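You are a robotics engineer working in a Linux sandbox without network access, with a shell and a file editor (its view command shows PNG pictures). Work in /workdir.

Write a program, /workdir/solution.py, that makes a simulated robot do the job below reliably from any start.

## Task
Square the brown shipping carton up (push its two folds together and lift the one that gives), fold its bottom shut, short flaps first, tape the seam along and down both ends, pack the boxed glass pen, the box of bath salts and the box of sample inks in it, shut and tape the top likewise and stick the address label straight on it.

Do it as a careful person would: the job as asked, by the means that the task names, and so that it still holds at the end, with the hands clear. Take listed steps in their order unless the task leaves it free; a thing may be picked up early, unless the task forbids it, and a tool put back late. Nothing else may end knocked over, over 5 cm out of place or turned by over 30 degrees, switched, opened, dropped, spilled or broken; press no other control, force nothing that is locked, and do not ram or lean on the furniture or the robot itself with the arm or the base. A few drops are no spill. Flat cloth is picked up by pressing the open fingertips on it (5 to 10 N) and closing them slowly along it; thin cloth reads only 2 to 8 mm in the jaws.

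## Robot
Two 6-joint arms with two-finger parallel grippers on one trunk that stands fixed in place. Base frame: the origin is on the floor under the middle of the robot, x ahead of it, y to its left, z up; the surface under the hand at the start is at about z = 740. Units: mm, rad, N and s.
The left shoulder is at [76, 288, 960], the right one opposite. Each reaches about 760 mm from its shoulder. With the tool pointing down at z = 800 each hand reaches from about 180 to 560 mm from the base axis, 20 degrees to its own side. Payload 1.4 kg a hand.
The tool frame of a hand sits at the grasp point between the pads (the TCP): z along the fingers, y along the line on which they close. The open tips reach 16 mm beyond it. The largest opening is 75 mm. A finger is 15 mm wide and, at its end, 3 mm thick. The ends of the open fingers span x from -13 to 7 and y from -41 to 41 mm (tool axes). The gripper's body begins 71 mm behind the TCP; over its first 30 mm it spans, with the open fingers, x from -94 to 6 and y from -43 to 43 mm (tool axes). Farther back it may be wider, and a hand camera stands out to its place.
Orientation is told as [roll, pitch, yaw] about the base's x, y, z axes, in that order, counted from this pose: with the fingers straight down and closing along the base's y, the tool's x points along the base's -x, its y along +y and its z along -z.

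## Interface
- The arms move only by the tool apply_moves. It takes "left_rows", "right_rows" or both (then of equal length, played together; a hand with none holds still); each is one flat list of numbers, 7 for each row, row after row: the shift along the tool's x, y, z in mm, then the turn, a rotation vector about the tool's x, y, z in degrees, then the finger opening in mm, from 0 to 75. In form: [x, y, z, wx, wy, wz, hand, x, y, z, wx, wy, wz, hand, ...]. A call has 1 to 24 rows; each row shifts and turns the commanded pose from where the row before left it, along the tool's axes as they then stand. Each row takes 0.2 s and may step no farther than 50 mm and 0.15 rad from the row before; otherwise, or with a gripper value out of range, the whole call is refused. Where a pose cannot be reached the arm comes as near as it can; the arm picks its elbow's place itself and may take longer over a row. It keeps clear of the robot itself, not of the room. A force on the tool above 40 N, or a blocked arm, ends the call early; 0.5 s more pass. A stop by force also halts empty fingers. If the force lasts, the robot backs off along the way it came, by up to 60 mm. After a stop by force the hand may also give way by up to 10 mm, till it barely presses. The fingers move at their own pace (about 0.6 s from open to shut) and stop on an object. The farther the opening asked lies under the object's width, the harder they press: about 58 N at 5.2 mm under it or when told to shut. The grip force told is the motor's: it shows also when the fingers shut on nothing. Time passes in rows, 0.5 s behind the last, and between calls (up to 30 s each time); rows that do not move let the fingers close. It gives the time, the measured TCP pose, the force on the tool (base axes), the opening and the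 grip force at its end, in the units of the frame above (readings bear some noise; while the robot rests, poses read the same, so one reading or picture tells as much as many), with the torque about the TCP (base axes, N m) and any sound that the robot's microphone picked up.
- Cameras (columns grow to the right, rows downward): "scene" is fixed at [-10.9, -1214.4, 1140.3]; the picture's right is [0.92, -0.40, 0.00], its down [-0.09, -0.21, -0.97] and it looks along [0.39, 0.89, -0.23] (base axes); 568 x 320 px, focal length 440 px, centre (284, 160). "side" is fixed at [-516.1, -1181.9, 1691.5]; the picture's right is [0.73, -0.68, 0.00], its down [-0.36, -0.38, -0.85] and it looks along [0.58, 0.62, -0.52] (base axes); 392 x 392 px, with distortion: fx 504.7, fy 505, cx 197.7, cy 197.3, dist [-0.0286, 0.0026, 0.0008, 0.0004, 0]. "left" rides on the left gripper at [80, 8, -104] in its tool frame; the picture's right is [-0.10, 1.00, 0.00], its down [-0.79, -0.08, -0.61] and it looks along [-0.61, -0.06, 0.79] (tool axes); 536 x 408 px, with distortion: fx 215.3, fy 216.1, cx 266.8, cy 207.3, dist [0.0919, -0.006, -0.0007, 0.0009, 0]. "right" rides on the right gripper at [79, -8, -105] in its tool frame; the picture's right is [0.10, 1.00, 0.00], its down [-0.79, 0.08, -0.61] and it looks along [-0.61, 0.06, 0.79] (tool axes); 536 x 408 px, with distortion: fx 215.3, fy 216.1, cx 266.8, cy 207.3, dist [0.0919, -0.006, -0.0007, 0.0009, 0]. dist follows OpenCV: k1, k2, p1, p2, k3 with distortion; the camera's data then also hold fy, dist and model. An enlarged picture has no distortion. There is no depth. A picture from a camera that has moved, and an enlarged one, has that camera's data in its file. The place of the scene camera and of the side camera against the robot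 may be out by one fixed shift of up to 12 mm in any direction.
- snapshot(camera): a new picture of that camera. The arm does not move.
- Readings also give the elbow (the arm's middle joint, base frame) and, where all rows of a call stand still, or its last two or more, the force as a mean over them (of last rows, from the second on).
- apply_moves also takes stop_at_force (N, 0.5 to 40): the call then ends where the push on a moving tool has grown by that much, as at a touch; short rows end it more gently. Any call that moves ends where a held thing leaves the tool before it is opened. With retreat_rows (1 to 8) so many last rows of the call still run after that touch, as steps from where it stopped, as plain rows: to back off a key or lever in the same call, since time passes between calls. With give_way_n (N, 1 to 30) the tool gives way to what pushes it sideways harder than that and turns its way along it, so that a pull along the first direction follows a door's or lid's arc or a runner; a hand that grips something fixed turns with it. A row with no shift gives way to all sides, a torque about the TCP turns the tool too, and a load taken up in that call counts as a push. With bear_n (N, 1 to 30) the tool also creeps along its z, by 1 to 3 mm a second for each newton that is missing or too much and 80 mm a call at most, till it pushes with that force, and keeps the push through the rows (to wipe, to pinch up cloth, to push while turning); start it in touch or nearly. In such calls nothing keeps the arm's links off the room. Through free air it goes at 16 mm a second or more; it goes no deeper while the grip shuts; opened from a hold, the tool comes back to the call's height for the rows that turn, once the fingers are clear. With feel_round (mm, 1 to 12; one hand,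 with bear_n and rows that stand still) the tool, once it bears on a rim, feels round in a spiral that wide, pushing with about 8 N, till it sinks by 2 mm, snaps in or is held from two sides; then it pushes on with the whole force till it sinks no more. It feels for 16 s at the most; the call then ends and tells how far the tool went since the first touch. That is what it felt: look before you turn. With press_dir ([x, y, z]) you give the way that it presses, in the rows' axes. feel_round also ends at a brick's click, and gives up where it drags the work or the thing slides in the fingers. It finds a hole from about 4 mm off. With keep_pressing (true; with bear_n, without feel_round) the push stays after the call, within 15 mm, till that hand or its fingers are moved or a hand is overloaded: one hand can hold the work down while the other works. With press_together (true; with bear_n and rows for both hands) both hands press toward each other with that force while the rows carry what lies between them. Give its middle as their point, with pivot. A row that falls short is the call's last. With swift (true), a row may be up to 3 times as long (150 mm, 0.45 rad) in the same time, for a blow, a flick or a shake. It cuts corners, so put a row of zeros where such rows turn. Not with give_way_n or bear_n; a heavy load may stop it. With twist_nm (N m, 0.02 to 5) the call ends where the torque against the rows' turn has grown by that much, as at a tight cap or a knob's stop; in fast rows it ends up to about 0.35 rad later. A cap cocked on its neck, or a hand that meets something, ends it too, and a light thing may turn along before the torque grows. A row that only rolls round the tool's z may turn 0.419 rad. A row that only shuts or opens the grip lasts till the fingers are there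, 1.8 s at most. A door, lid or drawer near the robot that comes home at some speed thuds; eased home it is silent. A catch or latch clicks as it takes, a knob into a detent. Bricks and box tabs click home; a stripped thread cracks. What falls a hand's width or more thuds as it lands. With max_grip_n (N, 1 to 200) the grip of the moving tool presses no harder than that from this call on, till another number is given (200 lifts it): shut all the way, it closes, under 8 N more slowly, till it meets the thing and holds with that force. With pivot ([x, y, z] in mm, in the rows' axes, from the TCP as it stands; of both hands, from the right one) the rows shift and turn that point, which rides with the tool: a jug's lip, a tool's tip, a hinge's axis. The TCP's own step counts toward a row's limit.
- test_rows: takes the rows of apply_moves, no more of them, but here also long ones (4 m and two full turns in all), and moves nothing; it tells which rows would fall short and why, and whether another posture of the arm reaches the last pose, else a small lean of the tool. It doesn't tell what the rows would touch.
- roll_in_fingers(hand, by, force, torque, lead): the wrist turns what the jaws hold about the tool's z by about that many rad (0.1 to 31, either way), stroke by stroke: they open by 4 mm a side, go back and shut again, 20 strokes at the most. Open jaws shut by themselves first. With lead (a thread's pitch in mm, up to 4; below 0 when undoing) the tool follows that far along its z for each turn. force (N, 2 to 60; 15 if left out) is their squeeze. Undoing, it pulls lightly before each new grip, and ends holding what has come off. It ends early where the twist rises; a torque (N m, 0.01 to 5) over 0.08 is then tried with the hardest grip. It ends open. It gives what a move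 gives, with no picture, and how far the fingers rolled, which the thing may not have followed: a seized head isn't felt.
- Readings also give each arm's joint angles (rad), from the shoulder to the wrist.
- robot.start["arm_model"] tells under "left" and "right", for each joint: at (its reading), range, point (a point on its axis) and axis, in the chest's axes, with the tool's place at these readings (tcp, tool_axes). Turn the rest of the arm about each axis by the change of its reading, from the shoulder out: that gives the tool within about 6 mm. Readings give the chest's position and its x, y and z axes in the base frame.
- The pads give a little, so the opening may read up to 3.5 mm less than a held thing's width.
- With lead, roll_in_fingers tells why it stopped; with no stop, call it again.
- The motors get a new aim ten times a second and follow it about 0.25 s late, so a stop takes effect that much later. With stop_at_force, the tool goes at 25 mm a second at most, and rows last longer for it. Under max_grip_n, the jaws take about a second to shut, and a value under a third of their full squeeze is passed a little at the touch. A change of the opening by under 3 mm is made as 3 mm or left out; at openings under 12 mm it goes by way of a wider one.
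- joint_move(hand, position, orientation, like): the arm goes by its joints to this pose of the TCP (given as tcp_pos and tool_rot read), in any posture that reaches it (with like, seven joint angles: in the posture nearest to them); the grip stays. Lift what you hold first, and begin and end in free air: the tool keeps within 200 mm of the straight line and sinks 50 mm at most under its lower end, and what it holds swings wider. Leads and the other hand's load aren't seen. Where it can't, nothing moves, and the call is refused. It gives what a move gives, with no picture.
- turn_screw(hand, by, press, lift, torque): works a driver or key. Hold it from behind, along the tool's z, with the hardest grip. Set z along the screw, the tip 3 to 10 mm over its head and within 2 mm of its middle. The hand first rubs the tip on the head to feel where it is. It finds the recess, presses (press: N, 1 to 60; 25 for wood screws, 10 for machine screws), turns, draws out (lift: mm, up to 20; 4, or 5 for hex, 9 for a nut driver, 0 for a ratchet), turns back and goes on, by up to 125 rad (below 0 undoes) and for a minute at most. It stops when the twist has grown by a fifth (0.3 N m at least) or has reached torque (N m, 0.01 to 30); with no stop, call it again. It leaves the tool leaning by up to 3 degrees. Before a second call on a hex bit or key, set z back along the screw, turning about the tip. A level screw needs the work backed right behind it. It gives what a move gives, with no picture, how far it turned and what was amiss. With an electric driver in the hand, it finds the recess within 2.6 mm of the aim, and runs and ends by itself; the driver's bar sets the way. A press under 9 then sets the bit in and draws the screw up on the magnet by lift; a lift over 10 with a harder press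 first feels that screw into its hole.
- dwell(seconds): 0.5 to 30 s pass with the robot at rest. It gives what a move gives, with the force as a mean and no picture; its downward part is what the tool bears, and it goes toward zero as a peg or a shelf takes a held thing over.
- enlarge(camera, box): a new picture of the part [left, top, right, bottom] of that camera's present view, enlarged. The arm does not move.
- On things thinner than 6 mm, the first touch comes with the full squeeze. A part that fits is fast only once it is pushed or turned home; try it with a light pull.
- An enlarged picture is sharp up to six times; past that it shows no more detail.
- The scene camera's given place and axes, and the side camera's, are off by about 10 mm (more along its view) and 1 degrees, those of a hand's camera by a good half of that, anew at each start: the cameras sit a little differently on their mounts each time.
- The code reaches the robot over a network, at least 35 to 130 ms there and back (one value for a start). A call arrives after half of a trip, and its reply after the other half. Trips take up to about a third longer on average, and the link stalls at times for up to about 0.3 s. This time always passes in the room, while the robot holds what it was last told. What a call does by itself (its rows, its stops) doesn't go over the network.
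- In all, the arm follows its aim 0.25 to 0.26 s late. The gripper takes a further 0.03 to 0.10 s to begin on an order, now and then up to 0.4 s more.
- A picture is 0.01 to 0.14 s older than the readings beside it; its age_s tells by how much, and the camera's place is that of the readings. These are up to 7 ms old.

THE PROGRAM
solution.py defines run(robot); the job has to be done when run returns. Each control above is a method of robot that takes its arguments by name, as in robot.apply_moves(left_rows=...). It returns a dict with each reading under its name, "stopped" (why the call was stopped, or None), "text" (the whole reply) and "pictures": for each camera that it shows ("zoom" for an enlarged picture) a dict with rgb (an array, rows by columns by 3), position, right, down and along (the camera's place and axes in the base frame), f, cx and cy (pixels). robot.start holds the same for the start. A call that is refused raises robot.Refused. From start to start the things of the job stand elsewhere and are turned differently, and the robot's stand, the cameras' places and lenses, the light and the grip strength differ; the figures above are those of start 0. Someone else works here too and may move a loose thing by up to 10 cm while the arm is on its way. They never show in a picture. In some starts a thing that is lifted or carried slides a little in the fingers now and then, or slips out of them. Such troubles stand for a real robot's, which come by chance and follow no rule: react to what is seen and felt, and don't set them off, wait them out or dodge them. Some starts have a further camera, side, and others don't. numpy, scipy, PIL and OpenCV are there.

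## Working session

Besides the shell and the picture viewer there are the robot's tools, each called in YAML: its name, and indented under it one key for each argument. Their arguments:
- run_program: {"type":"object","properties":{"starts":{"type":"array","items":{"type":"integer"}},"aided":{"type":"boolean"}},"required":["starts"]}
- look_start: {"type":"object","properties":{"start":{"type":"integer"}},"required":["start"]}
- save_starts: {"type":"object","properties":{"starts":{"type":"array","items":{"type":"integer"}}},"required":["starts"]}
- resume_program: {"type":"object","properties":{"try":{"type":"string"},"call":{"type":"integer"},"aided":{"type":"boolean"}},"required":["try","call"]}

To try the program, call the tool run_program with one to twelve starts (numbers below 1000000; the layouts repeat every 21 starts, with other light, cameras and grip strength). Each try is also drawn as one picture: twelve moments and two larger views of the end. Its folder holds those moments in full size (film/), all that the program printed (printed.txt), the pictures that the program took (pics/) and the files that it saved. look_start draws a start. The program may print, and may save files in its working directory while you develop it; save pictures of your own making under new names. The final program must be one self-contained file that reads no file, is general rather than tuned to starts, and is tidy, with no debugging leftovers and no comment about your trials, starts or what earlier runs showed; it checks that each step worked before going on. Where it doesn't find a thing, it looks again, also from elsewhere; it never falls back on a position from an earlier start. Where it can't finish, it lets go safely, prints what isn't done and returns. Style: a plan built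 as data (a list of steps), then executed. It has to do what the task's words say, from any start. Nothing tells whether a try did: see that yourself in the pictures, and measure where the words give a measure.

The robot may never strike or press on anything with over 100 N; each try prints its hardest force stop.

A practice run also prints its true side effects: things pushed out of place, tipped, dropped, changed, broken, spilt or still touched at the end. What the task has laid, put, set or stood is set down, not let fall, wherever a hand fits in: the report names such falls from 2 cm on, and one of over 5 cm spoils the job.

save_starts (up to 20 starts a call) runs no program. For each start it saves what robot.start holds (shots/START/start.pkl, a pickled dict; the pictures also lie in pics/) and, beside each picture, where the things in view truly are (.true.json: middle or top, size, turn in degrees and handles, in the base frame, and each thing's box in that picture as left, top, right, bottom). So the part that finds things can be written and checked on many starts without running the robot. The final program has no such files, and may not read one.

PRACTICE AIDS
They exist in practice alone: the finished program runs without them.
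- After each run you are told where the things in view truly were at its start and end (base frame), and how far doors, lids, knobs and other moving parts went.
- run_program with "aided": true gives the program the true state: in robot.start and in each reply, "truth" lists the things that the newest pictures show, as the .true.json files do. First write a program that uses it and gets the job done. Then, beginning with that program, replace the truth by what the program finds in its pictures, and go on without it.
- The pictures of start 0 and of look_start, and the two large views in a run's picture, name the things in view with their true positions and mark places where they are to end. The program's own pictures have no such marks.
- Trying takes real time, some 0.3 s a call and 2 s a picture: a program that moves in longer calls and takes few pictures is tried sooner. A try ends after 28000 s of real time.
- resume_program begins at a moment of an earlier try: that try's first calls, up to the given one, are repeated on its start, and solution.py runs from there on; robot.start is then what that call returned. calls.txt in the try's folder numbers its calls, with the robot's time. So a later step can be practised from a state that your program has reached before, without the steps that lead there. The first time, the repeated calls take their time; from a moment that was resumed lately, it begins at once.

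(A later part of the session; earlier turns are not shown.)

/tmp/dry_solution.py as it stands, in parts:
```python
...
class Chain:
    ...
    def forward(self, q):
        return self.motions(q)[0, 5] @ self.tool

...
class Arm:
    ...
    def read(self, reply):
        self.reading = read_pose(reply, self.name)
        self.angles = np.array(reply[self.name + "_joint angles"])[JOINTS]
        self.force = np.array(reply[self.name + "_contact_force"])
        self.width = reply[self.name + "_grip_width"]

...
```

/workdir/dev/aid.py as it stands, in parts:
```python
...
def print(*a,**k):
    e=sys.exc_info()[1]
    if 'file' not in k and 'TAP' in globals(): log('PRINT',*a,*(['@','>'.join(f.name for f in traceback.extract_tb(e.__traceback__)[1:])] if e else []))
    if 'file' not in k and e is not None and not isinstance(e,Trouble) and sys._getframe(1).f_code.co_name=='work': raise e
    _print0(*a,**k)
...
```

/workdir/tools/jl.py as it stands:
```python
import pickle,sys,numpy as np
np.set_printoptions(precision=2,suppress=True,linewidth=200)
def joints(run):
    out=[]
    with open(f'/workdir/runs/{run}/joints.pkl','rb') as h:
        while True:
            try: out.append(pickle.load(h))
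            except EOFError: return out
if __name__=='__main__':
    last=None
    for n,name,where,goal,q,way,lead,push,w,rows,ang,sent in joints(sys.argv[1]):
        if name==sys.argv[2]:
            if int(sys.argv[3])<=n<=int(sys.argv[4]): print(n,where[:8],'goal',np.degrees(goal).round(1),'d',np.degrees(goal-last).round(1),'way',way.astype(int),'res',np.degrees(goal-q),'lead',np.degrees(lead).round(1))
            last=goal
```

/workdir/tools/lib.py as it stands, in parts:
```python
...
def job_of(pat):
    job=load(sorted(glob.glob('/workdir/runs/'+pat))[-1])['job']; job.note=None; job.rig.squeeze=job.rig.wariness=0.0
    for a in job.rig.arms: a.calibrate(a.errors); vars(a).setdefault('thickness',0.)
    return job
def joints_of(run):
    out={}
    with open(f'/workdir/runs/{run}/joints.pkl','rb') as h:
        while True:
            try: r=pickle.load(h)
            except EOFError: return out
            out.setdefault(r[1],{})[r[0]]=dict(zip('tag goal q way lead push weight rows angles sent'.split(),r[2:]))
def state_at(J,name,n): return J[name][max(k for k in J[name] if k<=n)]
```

```bash
cd /workdir && python3 tools/jl.py 085_start18 right 416 492 | cut -c1-190 | awk 'NR<8 || NR%6==0 || NR>62'; cat > /tmp/b.py <<'EOF'
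exec(open('/workdir/tools/lib.py').read())
job=job_of('085_start19/ck_*_s16.pkl'); J=joints_of('085_start19'); L,R=job.rig.arms
ql,qr=state_at(J,'left',783)['q'],state_at(J,'right',783)['q']
for f in ('balls','commanded_balls'):
    (a,ar),(b,br)=getattr(L,f)(ql,L.grip),getattr(R,f)(qr,75)
    d=(np.linalg.norm(a[0][:,None]-b[0],axis=-1)-ar[:,None]-br)
    for k in np.argsort(d.ravel())[:4]:
        i,j=np.unravel_index(k,d.shape); print(f,d[i,j].round(1),i,j,a[0][i].round(),b[0][j].round(),ar[i],br[j])
print(L.chain.forward(ql).round(2),R.chain.forward(qr).round(2))
EOF
python3 /tmp/b.py
```

```text
417 travel>< goal [10.4 20.6 84.4 72.1 84.2 76.8] d [ 25.2  50.6 -19.8  -7.3  21.3  31.2] way [ 1  1 -1 -1  1  1] res [ 4.3  -3.93  4.93 -0.91 -0.23  4.43] lead [0. 0. 0. 0. 0. 0.]
418 settle>< goal [10.4 20.6 84.4 72.1 84.2 76.8] d [0. 0. 0. 0. 0. 0.] way [ 1 -1  1 -1 -1  1] res [ 1.2  -1.55  2.01 -0.29  0.11  1.44] lead [ 3.4 -2.   2.5 -0.7 -0.1  3.5]
419 settle>< goal [10.4 20.6 84.4 72.1 84.2 76.8] d [0. 0. 0. 0. 0. 0.] way [ 1 -1  1 -1 -1  1] res [ 0.28  0.07  0.12 -0.14  0.11  0.41] lead [ 4.4 -3.2  4.1 -1.  -0.1  4.7]
420 settle>< goal [10.4 20.6 84.4 72.1 84.2 76.8] d [0. 0. 0. 0. 0. 0.] way [ 1 -1  1 -1 -1  1] res [ 0.11 -0.04  0.11 -0.19  0.11 -0.1 ] lead [ 4.6 -3.2  4.2 -1.1 -0.1  5. ]
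421 straight goal [10.6 21.2 86.7 69.2 84.2 77. ] d [ 0.2  0.6  2.3 -2.9  0.   0.2] way [ 1  1  1 -1 -1  1] res [ 0.46 -1.37  2.7  -1.32  0.12  0.08] lead [ 4.  -2.1  0.8 -0.1 -0.1  4.4]
422 straight goal [10.6 21.4 87.5 68.3 84.2 77. ] d [ 0.   0.1  0.8 -0.9  0.   0. ] way [ 1  1  1 -1 -1  1] res [ 0.48 -1.72  3.48 -1.42  0.12  0.09] lead [ 4.  -2.   0.5 -0.1 -0.1  4.3]
423 straight goal [10.6 21.5 88.3 67.4 84.2 77.1] d [ 0.   0.1  0.8 -0.9  0.   0. ] way [ 1  1  1 -1 -1  1] res [ 0.43 -2.75  4.24 -2.01 -0.06  0.11] lead [ 3.9 -1.8  0.3 -0.  -0.1  4.3]
428 straight goal [10.6 21.5 88.4 67.2 84.2 77.1] d [0. 0. 0. 0. 0. 0.] way [ 1  1  1 -1 -1  1] res [ 0.44 -2.89  4.   -1.51 -0.97  0.11] lead [ 3.9 -1.8  0.2 -0.  -0.1  4.2]
434 straight goal [10.6 21.5 88.4 67.2 84.2 77.1] d [0. 0. 0. 0. 0. 0.] way [ 1  1  1 -1 -1  1] res [ 0.08 -3.12  3.88  2.68  0.16 -0.59] lead [ 3.9 -1.8  0.2 -0.  -0.1  4.2]
440 straight goal [10.6 21.5 88.4 67.2 84.2 77.1] d [0. 0. 0. 0. 0. 0.] way [ 1  1  1 -1 -1  1] res [ 0.08 -3.18  4.    3.08  0.45 -0.71] lead [ 3.9 -1.8  0.2 -0.  -0.1  4.2]
446 straight goal [10.6 21.5 88.4 67.2 84.2 77.1] d [0. 0. 0. 0. 0. 0.] way [ 1  1  1 -1 -1  1] res [ 0.08 -3.18  4.    3.19  0.45 -0.71] lead [ 3.9 -1.8  0.2 -0.  -0.1  4.2]
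452 straight goal [10.6 21.5 88.4 67.2 84.2 77.1] d [0. 0. 0. 0. 0. 0.] way [ 1  1  1 -1 -1  1] res [ 0.08 -3.18  4.    3.08  0.39 -0.59] lead [ 3.9 -1.8  0.2 -0.  -0.1  4.2]
458 straight goal [10.6 21.5 88.4 67.2 84.2 77.1] d [0. 0. 0. 0. 0. 0.] way [ 1  1  1 -1 -1  1] res [ 0.08 -3.18  4.    3.08  0.39 -0.59] lead [ 3.9 -1.8  0.2 -0.  -0.1  4.2]
464 straight goal [10.6 21.5 88.4 67.2 84.2 77.1] d [0. 0. 0. 0. 0. 0.] way [ 1  1  1 -1 -1  1] res [ 0.31 -3.19  4.    2.79  0.28 -0.59] lead [ 3.9 -1.8  0.2 -0.  -0.1  4.2]
470 straight goal [10.6 21.5 88.4 67.2 84.2 77.1] d [0. 0. 0. 0. 0. 0.] way [ 1  1  1 -1 -1  1] res [ 0.43 -3.19  4.    2.17 -0.02 -0.47] lead [ 3.8 -1.8  0.2 -0.  -0.1  4.2]
479 straight goal [10.6 21.5 88.4 67.2 84.2 77.1] d [0. 0. 0. 0. 0. 0.] way [ 1  1  1 -1 -1  1] res [ 0.49 -3.13  4.    1.38 -0.42 -0.36] lead [ 3.8 -1.8  0.2 -0.  -0.1  4.2]
483 straight goal [10.6 21.5 88.4 67.2 84.2 77.1] d [0. 0. 0. 0. 0. 0.] way [ 1  1  1 -1 -1  1] res [ 0.43 -2.9   4.18  0.01  0.08 -0.35] lead [ 3.8 -1.8  0.2 -0.  -0.1  4.2]
484 straight goal [10.6 21.5 88.4 67.2 84.2 77.1] d [0. 0. 0. 0. 0. 0.] way [ 1  1  1 -1 -1  1] res [ 0.49 -2.9   4.29 -0.62  0.13 -0.18] lead [ 3.8 -1.8  0.2 -0.  -0.1  4.2]
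485 straight goal [10.6 21.2 83.8 72.1 84.2 77. ] d [-0.  -0.3 -4.6  4.9 -0.  -0. ] way [ 1 -1 -1  1 -1  1] res [ 0.49 -1.64  4.57 -1.68  0.36  0.1 ] lead [ 3.8 -1.4  0.  -0.  -0.1  4.1]
488 travel>< goal [-26.4  26.9  94.3  79.7  39.1  99.2] d [-37.    5.6  10.5   7.7 -45.2  22.2] way [-1  1  1  1 -1  1] res [ 2.03 -8.15 12.19 -6.54 -1.02  2.97] lead [0. 0. 0. 0. 0. 0.]
492 travel>< goal [-26.   -0.5  98.5  79.4  43.5  99.4] d [  0.4 -27.4   4.2  -0.3   4.5   0.1] way [ 1 -1  1 -1  1  1] res [ 2.16 -7.65  8.55 -3.   -0.07  3.02] lead [0. 0. 0. 0. 0. 0.]
balls 8.5 50 13 [ 292.  232. 1011.] [ 290.  179. 1004.] 5.0 40.0
balls 9.6 46 13 [ 295.  230. 1025.] [ 290.  179. 1004.] 6.0 40.0
balls 10.0 52 13 [ 282.  233. 1007.] [ 290.  179. 1004.] 5.0 40.0
balls 10.5 48 13 [ 278.  232. 1019.] [ 290.  179. 1004.] 6.0 40.0
commanded_balls -10.0 50 13 [ 291.  233. 1008.] [ 292.  185. 1001.] 7.0 51.0
commanded_balls -9.1 46 13 [ 293.  230. 1023.] [ 292.  185. 1001.] 8.0 51.0
commanded_balls -7.1 54 13 [287. 235. 997.] [ 292.  185. 1001.] 6.0 51.0
commanded_balls -7.1 52 13 [ 280.  235. 1004.] [ 292.  185. 1001.] 7.0 51.0
[[  -0.9    0.1    0.3  286.6]
 [   0.1    1.    -0.   272.9]
 [  -0.3    0.    -0.9 1010.2]
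 [   0.     0.     0.     1. ]] [[  0.5  -0.9   0.  286.2]
 [ -0.9  -0.5   0.   89.4]
 [ -0.   -0.   -1.  837.4]
 [  0.    0.    0.    1. ]]
```

```bash
cd /workdir && cat src/taping.py && cat src/job.py
```

```text
# ----------------------------------------------------------------------------------------------------------------------
# Taping a seam
# ----------------------------------------------------------------------------------------------------------------------

ROLLER, ROLLER_RADIUS = np.array([142, -49.5, 0]), 12.0
WALL_REACH, TAIL = LENGTH / 2 + BOARD + ROLLER_RADIUS, 44.0
DRAG = 0.9                                                        # N with which the running tape holds the gun back
Strip = namedtuple("Strip", "seam grasp start hold brace slopes")


def gun_at(seam, along_it, above, slope):
    """The gun's frame with its roller's axle at a place by the seam and its handle raised by a slope in degrees."""
    turned = seam[:3, :3] @ axes(-Y, X) @ rot(Z, -slope)
    return pose(apply(seam, [along_it, 0, above]) - turned @ ROLLER, turned)


def blade_reach(slope):
    """Where along the seam the roller is when the gun leans on the left wall with its blade."""
    return -LENGTH / 2 - BOARD - max(ROLLER_RADIUS, 25.5 * np.sin(np.radians(slope)) - 10 * np.cos(np.radians(slope)))


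STATIONS = [(WALL_REACH + 30, -TAIL), (WALL_REACH, -TAIL), (WALL_REACH, 0), (100, 12), (50, 12),
            (0, 12), (-50, 12), (-100, 12), (-WALL_REACH, 0), (-WALL_REACH, -TAIL), (blade_reach(50), -TAIL)]


class Taping:
    """The right hand draws the gun up the right wall, along the seam and down the left wall; the left holds the carton."""

    def __init__(self, rig, hands):
        self.rig, self.hands = rig, hands

    def plan(self, shut, grasp):
        """How to tape this carton with the gun in this grasp, or None."""
        rig, seam = self.rig, seam_of(shut)
        scene = dict(ignore=("carton", "table"), touched=[shut.boxes()] * 5, thrust=-15 * Z)
        slopes = np.arange(0, 91, 10)
        layers = [[gun_at(seam, *station, slope) @ grasp for slope in slopes] for station in STATIONS]
        costs, best = np.zeros((len(STATIONS), len(slopes))), None
        costs[:3, :-1] = costs[3, :-3] = costs[10, slopes != 50] = np.inf
        for finish in slopes[2:5]:
            costs[7:10] = np.where(slopes == finish, 0, np.inf)
            gun = rig.plan(rig.right, layers, costs, np.abs(slopes[:, None] - slopes) <= 30, ignore=("carton", "arm"), grip=22)
            if gun is None:
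                continue
            for spot in ([-40, 0, 0], [-50, 30, 0], [-50, 62, 0]):
                points = apply(seam, spot) + np.outer([25, 0, 0, 0, 0], Z)
                with rig.right.supposing(push=rig.right.bend_for(gun.qs[7], -5 * Z - DRAG * seam[:3, 0], apply(inv(grasp), ROLLER))):
                    brace = rig.plan(rig.left, **fingertip_layers(points, np.tile(Z, (5, 1)), 52), **scene, others=gun.qs[[7, 7, 8, 9, 10]], grip=0)
                if brace and (best is None or gun.cost + brace.cost + spot[1] / 10 < best[0]):
                    best = gun.cost + brace.cost + spot[1] / 10, gun, brace
        if best is None:
            return None
        _, gun, brace = best
        turns, links, leans = paired_turns([0, 180], np.arange(-56, 57, 8))
        faces = np.array([seam @ pose([-55, 0, above], axes(-Y, X)) for above in (60, 30, 0, 0, 28)])
        hold = rig.plan(rig.left, faces[:, None] @ touching(0 * Y, Y, turns), ((np.abs(leans) - 40) / 25) ** 2, links, **scene,
                        others=gun.qs[[0, 0, 2, 4, 4]], grip=75)
        return hold and Strip(seam, grasp, gun.qs[0], hold, brace, slopes[gun.picks])

    def roll(self, seam, grasp, keys, **options):
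        """Takes the roller through places, each with the gun's slope and its push along the seam and upward.

        Gives where the roller has got to, by the seam."""
        arm, at = self.rig.right, apply(inv(grasp), ROLLER)
        self.rig.straight({arm: [gun_at(seam, *key[:3]) @ grasp for key in keys]},
                          {arm: [seam[:3, :3] @ [key[3], 0, key[4]] for key in keys]}, at=at, **{"step": 8, **options})
        self.note("roller", keys[-1], apply(inv(seam) @ arm.tool, at))
        return apply(inv(seam) @ arm.tool, at)

    def stick(self, roll, along_it, above, slope):
        """Presses the roller on a wall until tape is heard to come off the roll. Gives the push that it took."""
        for push in -np.sign(along_it) * np.array([5, 6.5, 8]):
            self.rig.heard = ""
            roll([(along_it, above, slope, push, 0), (along_it, above - 8 * np.sign(push), slope, push, 0)], rows=4)
            if "rip" in self.rig.heard:
                return push
        raise Trouble("the tape does not stick")

    def tape(self, strip, shut):
        rig, (seam, grasp, _, hold, brace, slopes) = self.rig, strip
        left, right, lengthwise = rig.left, rig.right, seam[:3, 0]
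        roll = partial(self.roll, seam, grasp)
        self.hands.expect(shut)
        self.hands.go_to({left: hold}, {left: 75})
        rig.straight({left: [hold.poses[1], blend(hold.poses[1], hold.poses[2], 0.5), hold.poses[2]]}, {left: np.outer([-2, -8, -14], Z)}, rows=4)
        self.hands.place_carton(shut)
        rig.fingers({left: 44})

        roll([(WALL_REACH + 8, -TAIL - 8, 90, 0, 0)])
        rig.settle(right, at=apply(inv(grasp), ROLLER))
        rig.straight({left: hold.poses[2]}, {left: -15 * Z + 2.5 * lengthwise}, rows=2)
        roll([(WALL_REACH, -TAIL - 8, 90, 0, 0)], rows=3)
        push = self.stick(roll, WALL_REACH, -TAIL - 8, 90)
        roll([(WALL_REACH, -10, 90, push, 0)], step=5)
        for above in (-4, 0, 4, 8, 12):
            reached = roll([(WALL_REACH, above, 90, push, 0)], rows=2)[0]
            if reached < WALL_REACH - 11:
                break
        on_top = [(min(along_it, reached), above, slope, -DRAG, -6) for (along_it, above), slope in zip(STATIONS[3:8], slopes[3:8])]
        roll(on_top[:2], rows=4)
        rig.straight({left: hold.poses[3:]}, rows=3)
        rig.park(left)
        roll(on_top[2:])

        slope = slopes[9]
        self.hands.go_to({left: brace})
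        rig.straight({left: brace.poses[[1, 1]]}, {left: [0 * Z, -15 * Z - 2 * lengthwise]}, rows=4)
        self.note("braced")
        if not any(roll([(along_it, 12, slope, -2 * DRAG, -4.5)], rows=2)[2] < 3 for along_it in range(-108, -160, -5)):
            raise Trouble("the roller does not go over the carton's edge")
        push = self.stick(roll, -WALL_REACH, -8, slope)
        roll([(-WALL_REACH, -TAIL - 4, slope, push, 0)], step=5)
        rig.heard = ""
        for slope in (46, 52, 58):
            roll([(blade_reach(slope), -TAIL - 4, slope, 3, 0)], degrees=3)
            if "snap" in rig.heard:
                break
        roll([(blade_reach(slope) - 8, -TAIL - 4, slope, 0, 0)], rows=3)
        rig.straight({left: brace.poses[[1, 0]]}, rows=3)
        rig.park(left)
        for off in (40, 80, 130):
            if "snap" not in rig.heard:
                roll([(-WALL_REACH - off, -TAIL - 4, 72, 0, 0)], degrees=4)
        rig.straight({right: shifted(right.target, 70 * Z - 25 * lengthwise)})
# ----------------------------------------------------------------------------------------------------------------------
# The job
# ----------------------------------------------------------------------------------------------------------------------

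TAPING_GRASPS = [gun_grasp(True, lean) for lean in (-12, -6, 0)]
GUN_CHOICES = {(False, 30): 0, (False, 22): 0.5, (False, 14): 2, (False, 6): 5, (True, -12): 0, (True, -24): 0.3, (True, 0): 0.3, (True, 10): 2,
               (False, 35): 3, (False, 30, 10): 3, (False, 35, 12): 6, (False, 35, 20): 10, (False, 38, 26): 16, (False, 35, -12): 6}
GUN_GRASPS = [gun_grasp(*choice) for choice in GUN_CHOICES], list(GUN_CHOICES.values())
IDEAL_SITES = {SIDE: (410, -200, -5), BOTTOM: (430, -170, 3), TOP: (450, -165, 3)}
SLANTS = (40, 33)                                                 # by how much the carton may be turned for taping
SHIFTS = np.array(sorted(np.mgrid[-120:121:15, -120:76:15, 0:1].reshape(3, -1).T, key=lambda shift: np.hypot(shift[0], 1.3 * shift[1])))
TURNED_SHIFTS = (SHIFTS[:, None] + np.outer([0, -8, 8], Z)).reshape(-1, 3)
UNSEEN = [Box(pose(), [0, -1100, 0], [1200, 500, TABLE + 80]), Box(pose(), [-300, 420, 0], [1200, 600, 2000]),
          Box(pose([550, 0, TABLE], rot(Y, 22)), [0, -650, 0], [300, 20, 310])]           # kept clear of till the room is known


CREASED = 40                                                      # the angle from which a flap counts as creased
NO_ROOM = "there is no room to work in"


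def shut(carton):
    return carton.folded(WALLS, carton.up, 90)


def roomiest(sites, suits, leeways=(9, 4, 0)):
    """The first of these sites that suits even if the carton misses it by as much as may be."""
    misses = np.array([[1, 0.6, -0.25], [1, 0.6, 0.25], [-1, -0.6, 0]])
    suiting = tee(filter(suits, sites), len(leeways))
    return first((site for leeway, sites in zip(leeways, suiting) for site in sites if all(map(suits, site + leeway * misses))), NO_ROOM)


class Job:
    """For each step, a method that does it and one that tells whether it is done."""

    def __init__(self, robot):
        rig = self.rig = Rig(robot)
        self.calibration, self.sight, self.hands = Calibration(rig), Sight(rig), Handling(rig)
        self.carrying = Carrying(rig, self.sight)
        self.packing, self.taping, self.labelling = Packing(rig, self.carrying), Taping(rig, self.hands), Labelling(rig, self.hands)
        self.goods = {thing.name: thing for thing in (boxed("pen", "purple", [200, 44, 33], 1.0), boxed("bath salts", "yellow", [100, 55, 40], 2.0),
                                                      boxed("inks", "teal", [80, 52, 45], 1.5))}
        self.gun, self.label = Gun(), Label()
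        self.sites, self.slants = {}, {}                           # where the carton is squared and each end closed, how it is taped
        self.stands, self.landings = {}, {}                        # where it can be tumbled, where it shall be when an end has come up
        self.moved, self.packed, self.attempt = set(), set(), 0
        self.label_laid = self.label_pressed = False
        rig.obstacles["unseen"] = UNSEEN

    def see_carton(self):
        """The carton, looked at anew if it has been touched."""
        hands = self.hands
        if hands.guesses:
            hands.place_carton(self.sight.measure(hands.guesses, hands.bent))
            hands.guesses = []
        return hands.carton

    # Getting to know the place

    def find_mounts(self):
        for arm in self.rig.arms:
            if not arm.mounted and not arm.find_mount(self.rig.look(arm)):
                arm.find_mount(self.sight.scan(arm.name, (250, 600), (-400, 100)))

    def mounts_found(self):
        return all(arm.mounted for arm in self.rig.arms)

    def calibrate(self):
        rig, calibration = self.rig, self.calibration
        for arm in (rig.right, rig.left):
            calibration.add(rig.look(arm))
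        for arm in (rig.right, rig.left):
            rig.park(rig.other(arm))
            for _ in range(14):
                if calibration.count(arm) >= 8:
                    break
                view = calibration.next_view(arm) if calibration.views else None
                if view is None:
                    calibration.add(self.sight.scan(arm.name, (250, 700), (-500, 50)))
                else:
                    rig.travel(arm, view)
                    calibration.add(rig.look(arm))

    def calibrated(self):
        return all(self.calibration.count(arm) >= 7 for arm in self.rig.arms)

    def survey(self):
        sight = self.sight
        pictures = self.calibration.pictures() + [sight.scan(*area) for area in AREAS[:4]]
        carton = lying_carton(self.calibration.carton, 2)
        sight.table = table = find_table(pictures, carton.corners()[:, 0].min())
        self.rig.obstacles["room"] = room_boxes(table, first([find_board(pictures, table)], "the board with the instructions is not found"))
        for thing in [self.label, self.gun, *self.goods.values()]:
            sight.search(thing, pictures)
        self.hands.place_carton(carton)
        self.calibration.views.clear()
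        del self.rig.obstacles["unseen"]

    def surveyed(self):
        return self.hands.carton is not None

    # Making room

    def plan_taping(self, carton, grasps=TAPING_GRASPS):
        for grasp in grasps:
            with self.rig.right.supposing(**load_of(self.gun, grasp), grip=self.gun.width), self.rig.without(self.gun.name):
                strip = self.taping.plan(shut(carton), grasp)
            if strip:
                return strip
        return None

    def plan_closing(self, carton):
        """How to fold the long flaps, where the seam can be taped as well; or None."""
        return self.plan_taping(carton) and self.hands.plan_folding(carton.folded(SHORT_WALLS, carton.up, 90), LONG_WALLS)

    def suits_lying(self, carton):
        """Whether the carton can be squared and stood up from where it lies."""
        hands = self.hands
        return (self.sight.on_table(carton.frame[:3, 3], 70) and hands.plan_bending(carton, raising(2))
                and hands.plan_bending(carton, overbending(64)) and self.plan_tumble(carton, BOTTOM, 3))

    def suits_closing(self, carton, slant, leeway):
        """Whether the standing carton can be closed at its site, also if it stands a little nearer or farther."""
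        hands, slanted = self.hands, [carton.at([carton.site[0] + off, carton.site[1], slant]) for off in (0, -leeway, leeway)]
        return (self.sight.on_table(carton.frame[:3, 3], 90) and hands.has_room([carton, *slanted], 10) and all(map(self.plan_taping, slanted))
                and hands.plan_push(carton, slanted[0]) and hands.plan_folding(carton, SHORT_WALLS) and self.plan_closing(slanted[0]))

    def suits_turning(self, carton):
        """Whether the carton, with its bottom shut, can be stood upright from where it lies."""
        return self.plan_turn(carton, carton.at(carton.site, TOP))

    def handover_spots(self, thing):
        """Places where a box may be set down for the right hand, and how awkward they are for it."""
        spots = np.array([thing.lying(x, y, yaw) for x in range(240, 541, 20) for y in range(-40, 181, 20) for yaw in range(0, 360, 15)])
        spots = spots[self.carrying.room_at(thing, spots) > 10]
        return spots, self.carrying.rate(self.rig.right, thing, spots, packing_grasps(thing)).min(axis=1)

    def suits_packing(self, carton, spots):
        """Whether the right hand can pack the carton at its site, with so many places beside it to take each box from."""
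        with self.rig.without(carton=carton.boxes()):
            return self.sight.on_table(carton.frame[:3, 3], 85) and self.hands.has_room([carton], 10) and all(
                (self.handover_spots(thing)[1] < 10).sum() >= spots and self.packing.plan(carton, thing, packing_grasps(thing)[0])
                for thing in self.goods.values())

    def choose_sites(self):
        """Chooses where the carton shall lie and stand, as if the gun and the goods were out of the way."""
< truncated lines 271-288 >
...lls(), np.transpose([*self.sites.values(), *self.stands.values(), *self.landings.values()])
        space = Box(pose(), [-500, ys.min() - 330, 0], [xs.max() + 180, ys.max() + 300, 2000])
        centres = balls[:, :3] @ frames[:, :3, :3].transpose(0, 2, 1) + frames[:, None, :3, 3]
        return np.maximum((balls[:, 3] - space.distance(centres)).max(axis=1), 0)

    def crowding_goods(self):
        return [thing for thing in self.goods.values() if thing.name not in self.moved and self.crowding(thing, thing.frame) > 0]

    def move_goods(self, thing, spots, costs, dragging):
        """The left hand takes a box to the best of these spots. Tells whether it can."""
        choices = np.array([(flipped, lean, roll) for flipped in (0, 1) for lean in range(-40, 41, 10) for roll in (0, -8, 8, -15, 15)])
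        grasps, awkward = [box_grasp(thing, *choice) for choice in choices], np.abs(choices) ** [1, 1, 3] @ [0, 0.05, 0.007]
        if dragging and (self.carrying.rate(self.rig.left, thing, thing.frame, grasps) + awkward).min() > 12:
            self.carrying.drag(self.rig.left, thing, grasps, awkward)
        return self.carrying.move(self.rig.left, thing, grasps, awkward, spots, costs)

    def clear_goods(self):
        while self.crowding_goods():
            for dragging, thing in product((False, True), sorted(self.crowding_goods(), key=lambda thing: -thing.frame[1, 3])):
                spots = np.array([thing.lying(x, y, yaw) for x in range(240, 661, 30) for y in range(100, 431, 25) for yaw in range(0, 360, 30)])
                if self.move_goods(thing, spots, self.crowding(thing, spots) / 3 - spots[:, 1, 3] / 60 + thing.span(spots, X) / 60, dragging):
                    self.moved.add(thing.name)
                    break
            else:
                raise Trouble("the goods cannot be moved out of the way")

    def goods_clear(self):
        return not self.crowding_goods()

    def lay_gun_ready(self):
        """Lays the gun out of the way and so that the right hand can take it in the grasp for taping."""
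        gun, right = self.gun, self.rig.right
        spots = np.array([gun.lying(x, y, yaw) for x in range(300, 661, 30) for y in range(-800, -439, 30) for yaw in range(0, 360, 12)])
        costs = self.carrying.rate(right, gun, spots, TAPING_GRASPS).max(axis=1) + self.crowding(gun, spots) / 3
        if not self.carrying.move(right, gun, *GUN_GRASPS, spots, costs):
            raise Trouble("the tape gun cannot be laid ready")
        self.moved.add(gun.name)

    def gun_ready(self):
        gun = self.gun
        within_reach = np.isfinite(self.carrying.rate(self.rig.right, gun, gun.frame, TAPING_GRASPS)).all()
        return within_reach and (gun.name in self.moved or not self.crowding(gun, gun.frame))

    def return_gun(self):
        spots = [nudged(self.gun.home, [x, y, yaw]) for x in (0, -12, 12) for y in (0, -12, 12) for yaw in (0, -8, 8)]
        costs = np.array([sum(gap(spot, self.gun.home)) for spot in spots])
        if not self.carrying.move(self.rig.right, self.gun, *GUN_GRASPS, spots, costs):
            raise Trouble("the tape gun cannot be put back")

    def gun_returned(self):
        return self.gun.home is None or np.less(gap(self.gun.frame, self.gun.home), (28, 15)).all()

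    # Squaring the carton, and turning it

    def slide(self):
        self.hands.expect(self.hands.carton)
        carton = self.see_carton()
        goal = lying_carton(bed_of(carton.copy(corner=90).at(self.sites[SIDE])), carton.corner)
        self.hands.slide(first([self.hands.plan_slide(carton, goal)], "the hands cannot slide the carton"))

    def slid(self):
        carton = self.see_carton()
        near = np.less(gap(bed_of(carton), bed_of(carton.copy(corner=90).at(self.sites[SIDE]))), np.multiply([20, 6], 1 + self.attempt / 2)).all()
        return near and (self.attempt > 2 or self.suits_lying(lying_carton(bed_of(carton), 90)))

    def bend(self, phases):
        carton = self.see_carton()
        self.hands.bend(first([self.hands.plan_bending(carton, phases(carton.corner))], "the hands cannot reach the carton's folds"))

    def open_up(self):
        if self.see_carton().corner < 8 and not self.slid():
            self.slide()
        self.bend(raising)

    def opened_up(self):
        return self.see_carton().corner > 50

    def square(self):
        self.bend(overbending if self.opened_up() else raising)

    def squared(self):
        return self.see_carton().corner > 85

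    def slanted(self, end):
        return np.r_[self.sites[end][:2], self.slants[end]]

    def bring_nearer(self, site):
        """Pushes the standing carton toward a site or, where no push helps, carries it there."""
        def remoteness(carton):
            return np.linalg.norm((carton.site - site) * [1, 1, 2])

        hands, carton = self.hands, self.hands.carton
        goals = [carton.at(site + shift) for shift in SHIFTS[:13]]
        pushes = filter(None, (hands.plan_push(carton, goal) for goal in goals))
        push = next((push for push in pushes if remoteness(push.stages[-1]) < 0.85 * remoteness(carton)), None)
        if push:
            hands.push(push)
        else:
            hands.tumble(first((hands.plan_tumble(carton, goal) for goal in goals), "the hands cannot move the carton"))

    def arrange(self, planner, site):
        """Brings the standing carton to a site, or near it to where the planner has a plan for it, and gives that plan."""
        def suits(site):
            there = carton.at(site)
            with self.rig.without(carton=there.boxes()):
                return self.sight.on_table(there.frame[:3, 3], 80) and self.hands.has_room([there]) and planner(there)

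        for attempt in range(7):
            carton = self.see_carton()
            near = (np.abs(carton.site - site) < np.multiply([20, 20, 7], 1 + attempt / 3 + self.attempt / 2)).all()
            plan = near and planner(carton)
            if plan:
                return plan
            if near or not suits(site):
                site = roomiest(site + TURNED_SHIFTS[:210], suits, (8, 0))
            self.bring_nearer(site)
        raise Trouble("the carton does not come to where the hands can work on it")

    def plan_turn(self, carton, goal):
        return self.sight.on_table(np.array([carton.frame, goal.frame])[:, :3, 3], [[65], [85]]).all() and self.hands.plan_tumble(carton, goal)

    def plan_tumble(self, carton, toward, choices=13):
        """How to give the carton the next quarter turn toward having an end uppermost, or None."""
        stand, landing = self.stands[toward], self.landings[toward]
        if carton.up == SIDE:
            sites = [*np.linspace(landing, stand, int(np.linalg.norm(landing - stand) / 20), False), *stand + SHIFTS[:choices]]
            goals = (carton.at(site, toward) for site in sites)
        else:
            goals = (goal for site in stand + SHIFTS[:choices] for goal in [carton.at(site, SIDE)] if toward == BOTTOM or self.suits_turning(goal))
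        return next(filter(None, (self.plan_turn(carton, goal) for goal in goals)), None)

    def turn_over(self, up):
        """Tumbles the carton by quarter turns till this end of it is uppermost."""
        for _ in range(2):
            carton, planner = self.see_carton(), partial(self.plan_tumble, toward=up)
            if carton.up == SIDE and not self.squared():
                self.square()
            elif carton.up == SIDE:
                self.hands.tumble(first([planner(carton)], "the hands cannot turn the carton over"))
            elif carton.up != up:
                self.hands.tumble(self.arrange(planner, self.stands[carton.up]))

    def turned_over(self, up):
        return self.see_carton().up == up

    # Closing an end

    def flap_angles(self, walls, end):
        return [self.see_carton().flaps[wall, end] for wall in walls]

    def fold_short_flaps(self, end):
        self.hands.fold(self.arrange(partial(self.hands.plan_folding, walls=SHORT_WALLS), self.sites[end]))

    def short_flaps_folded(self, end):
        return min(self.flap_angles(SHORT_WALLS, end)) > 82

    def fold_long_flaps(self, end):
        folded = self.hands.fold(self.arrange(self.plan_closing, self.slanted(end)))
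        if not folded and max(self.flap_angles(LONG_WALLS, end)) < CREASED / 2:
            self.fold_short_flaps(end)

    def long_flaps_folded(self, end):
        return min(self.flap_angles(LONG_WALLS, end)) > CREASED

    def tape(self, end):
        rig, gun = self.rig, self.gun
        if not self.long_flaps_folded(end):
            self.fold_long_flaps(end)
        if not self.gun_ready():
            self.lay_gun_ready()
        self.carrying.take(rig.right, gun, self.arrange(self.plan_taping, self.slanted(end)).grasp)
        for _ in range(2):
            self.carrying.regard(rig.right)
            strip = first([self.plan_taping(self.hands.carton, [gun.grasp])], "the gun cannot be drawn over the carton")
            rig.travel(rig.right, strip.start)
        self.taping.tape(strip, shut(self.hands.carton))
        self.carrying.set_down(rig.right, gun.frame)

    def taped(self, end):
        if min(self.flap_angles(LONG_WALLS, end)) > 80:
            if self.sight.taped(self.hands.carton):
                return True
            self.hands.expect(self.hands.carton.folded(LONG_WALLS, end, SET * 90), bent=[(wall, end) for wall in LONG_WALLS])
        return False

    # Packing and labelling

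    def pack(self, name):
        thing, right, carrying = self.goods[name], self.rig.right, self.carrying
        grasps = packing_grasps(thing)
        self.arrange(partial(self.packing.plan, thing=thing, grasp=grasps[0]), self.landings[TOP])
        if carrying.rate(right, thing, thing.frame, grasps).min() > 10:
            if not self.move_goods(thing, *self.handover_spots(thing), True):
                raise Trouble(f"the left hand cannot pass the {name} to the right one")
        carrying.take(right, thing, grasps[carrying.rate(right, thing, thing.frame, grasps).argmin()])
        self.packing.lower(self.hands.carton, thing)
        self.hands.expect(self.hands.carton)
        if self.sight.inside(right, thing, self.hands.carton):
            self.packed.add(name)
        else:
            self.sight.search(thing)

    def is_packed(self, name):
        return name in self.packed

    def stick_label(self):
        rig, label, labelling = self.rig, self.label, self.labelling
        if self.label_laid and self.label_on_carton() is None:
            self.sight.search(label)
            self.label_laid = self.label_pressed = False
        if not self.label_laid:
            self.arrange(partial(labelling.plan, label=label.frame), self.slanted(TOP))
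            rig.park(rig.right)
            self.sight.inspect(rig.left, label)
            plan = first([labelling.plan(self.hands.carton, label.frame)], "the label cannot be reached")
            labelling.take(plan.take)
            self.label_laid = True
            labelling.lay(plan.lay, plan.pin)
        self.hands.expect(self.hands.carton)
        labelling.dab(*first([labelling.plan_dabbing(self.hands.carton)], "the label cannot be pressed on"))
        self.label_pressed = True

    def label_on_carton(self):
        """By how many degrees the label on the carton is askew, or None where it isn't seen there."""
        spot = seam_of(self.see_carton()) @ LABEL_SPOT
        for arm, elevations in product(self.rig.arms[::-1], ((60, 88), (40, 65))):
            frame = found_near(self.label, [self.rig.watch(arm, self.label.marks(spot)[0].corners(), (180, 260), elevations)], spot, 30)
            self.note("label seen", frame is not None and gap(frame, spot))
            if frame is not None:
                return gap(frame, spot)[1]
        return None

    def labelled(self):
        askew = self.label_on_carton() if self.label_pressed else None
        return askew is not None and askew < 10

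    def let_go(self):
        self.carrying.recover()

    def hands_empty(self):
        return not self.carrying.loads

    def clear_hands(self):
        for arm in self.rig.arms:
            self.rig.park(arm)

    def hands_clear(self):
        return all(np.abs(arm.q - PARKED[arm.name]).max() < 0.3 for arm in self.rig.arms)


Step = namedtuple("Step", "name do done arguments", defaults=[()])
TRIES = 5


def closing(name, end):
    return [Step(f"fold the short flaps of the {name}", Job.fold_short_flaps, Job.short_flaps_folded, [end]),
            Step(f"fold the long flaps of the {name}", Job.fold_long_flaps, Job.long_flaps_folded, [end]),
            Step(f"tape the {name}", Job.tape, Job.taped, [end])]


TIDYING = [Step("set down what the hands hold", Job.let_go, Job.hands_empty),
           Step("put the tape gun back", Job.return_gun, Job.gun_returned),
           Step("take the hands clear", Job.clear_hands, Job.hands_clear)]
PLAN = [Step("find how the cameras sit on the hands", Job.find_mounts, Job.mounts_found),
        Step("find the carton and calibrate the arms on it", Job.calibrate, Job.calibrated),
        Step("find the table and the things on it", Job.survey, Job.surveyed),
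        Step("choose where to work", Job.choose_sites, Job.sites_chosen),
        Step("move the goods out of the way", Job.clear_goods, Job.goods_clear),
        Step("lay the tape gun ready", Job.lay_gun_ready, Job.gun_ready),
        Step("slide the flat carton to its site", Job.slide, Job.slid),
        Step("push the carton's folds together", Job.open_up, Job.opened_up),
        Step("square the carton", Job.square, Job.squared),
        Step("stand the carton bottom up", Job.turn_over, Job.turned_over, [BOTTOM]),
        *closing("bottom", BOTTOM),
        Step("stand the carton upright", Job.turn_over, Job.turned_over, [TOP]),
        *(Step(f"pack the {name}", Job.pack, Job.is_packed, [name]) for name in SEATS),
        *closing("top", TOP),
        Step("stick the label on", Job.stick_label, Job.labelled)]


def work(job, step):
    """Does a step until its check is passed. Tells whether it was."""
    troubled, job.rig.wariness = False, 0.0
    for attempt in range(TRIES + 1):
        try:
            if troubled:
                job.carrying.recover()
            job.attempt, job.rig.squeeze, troubled = attempt, 1.5 * attempt * troubled, False
            if step.done(job, *step.arguments):
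                return True
            if attempt < TRIES:
                step.do(job, *step.arguments)
        except Exception as trouble:
            print(f"{step.name}: {trouble}")
            troubled = True
    return False


def run(robot):
    job, undone = Job(robot), list(PLAN)
    while undone and work(job, undone[0]):
        undone.pop(0)
    undone += [step for step in TIDYING if not work(job, step)]
    print("Not done: " + "; ".join(step.name for step in undone) if undone else "Done.")
```

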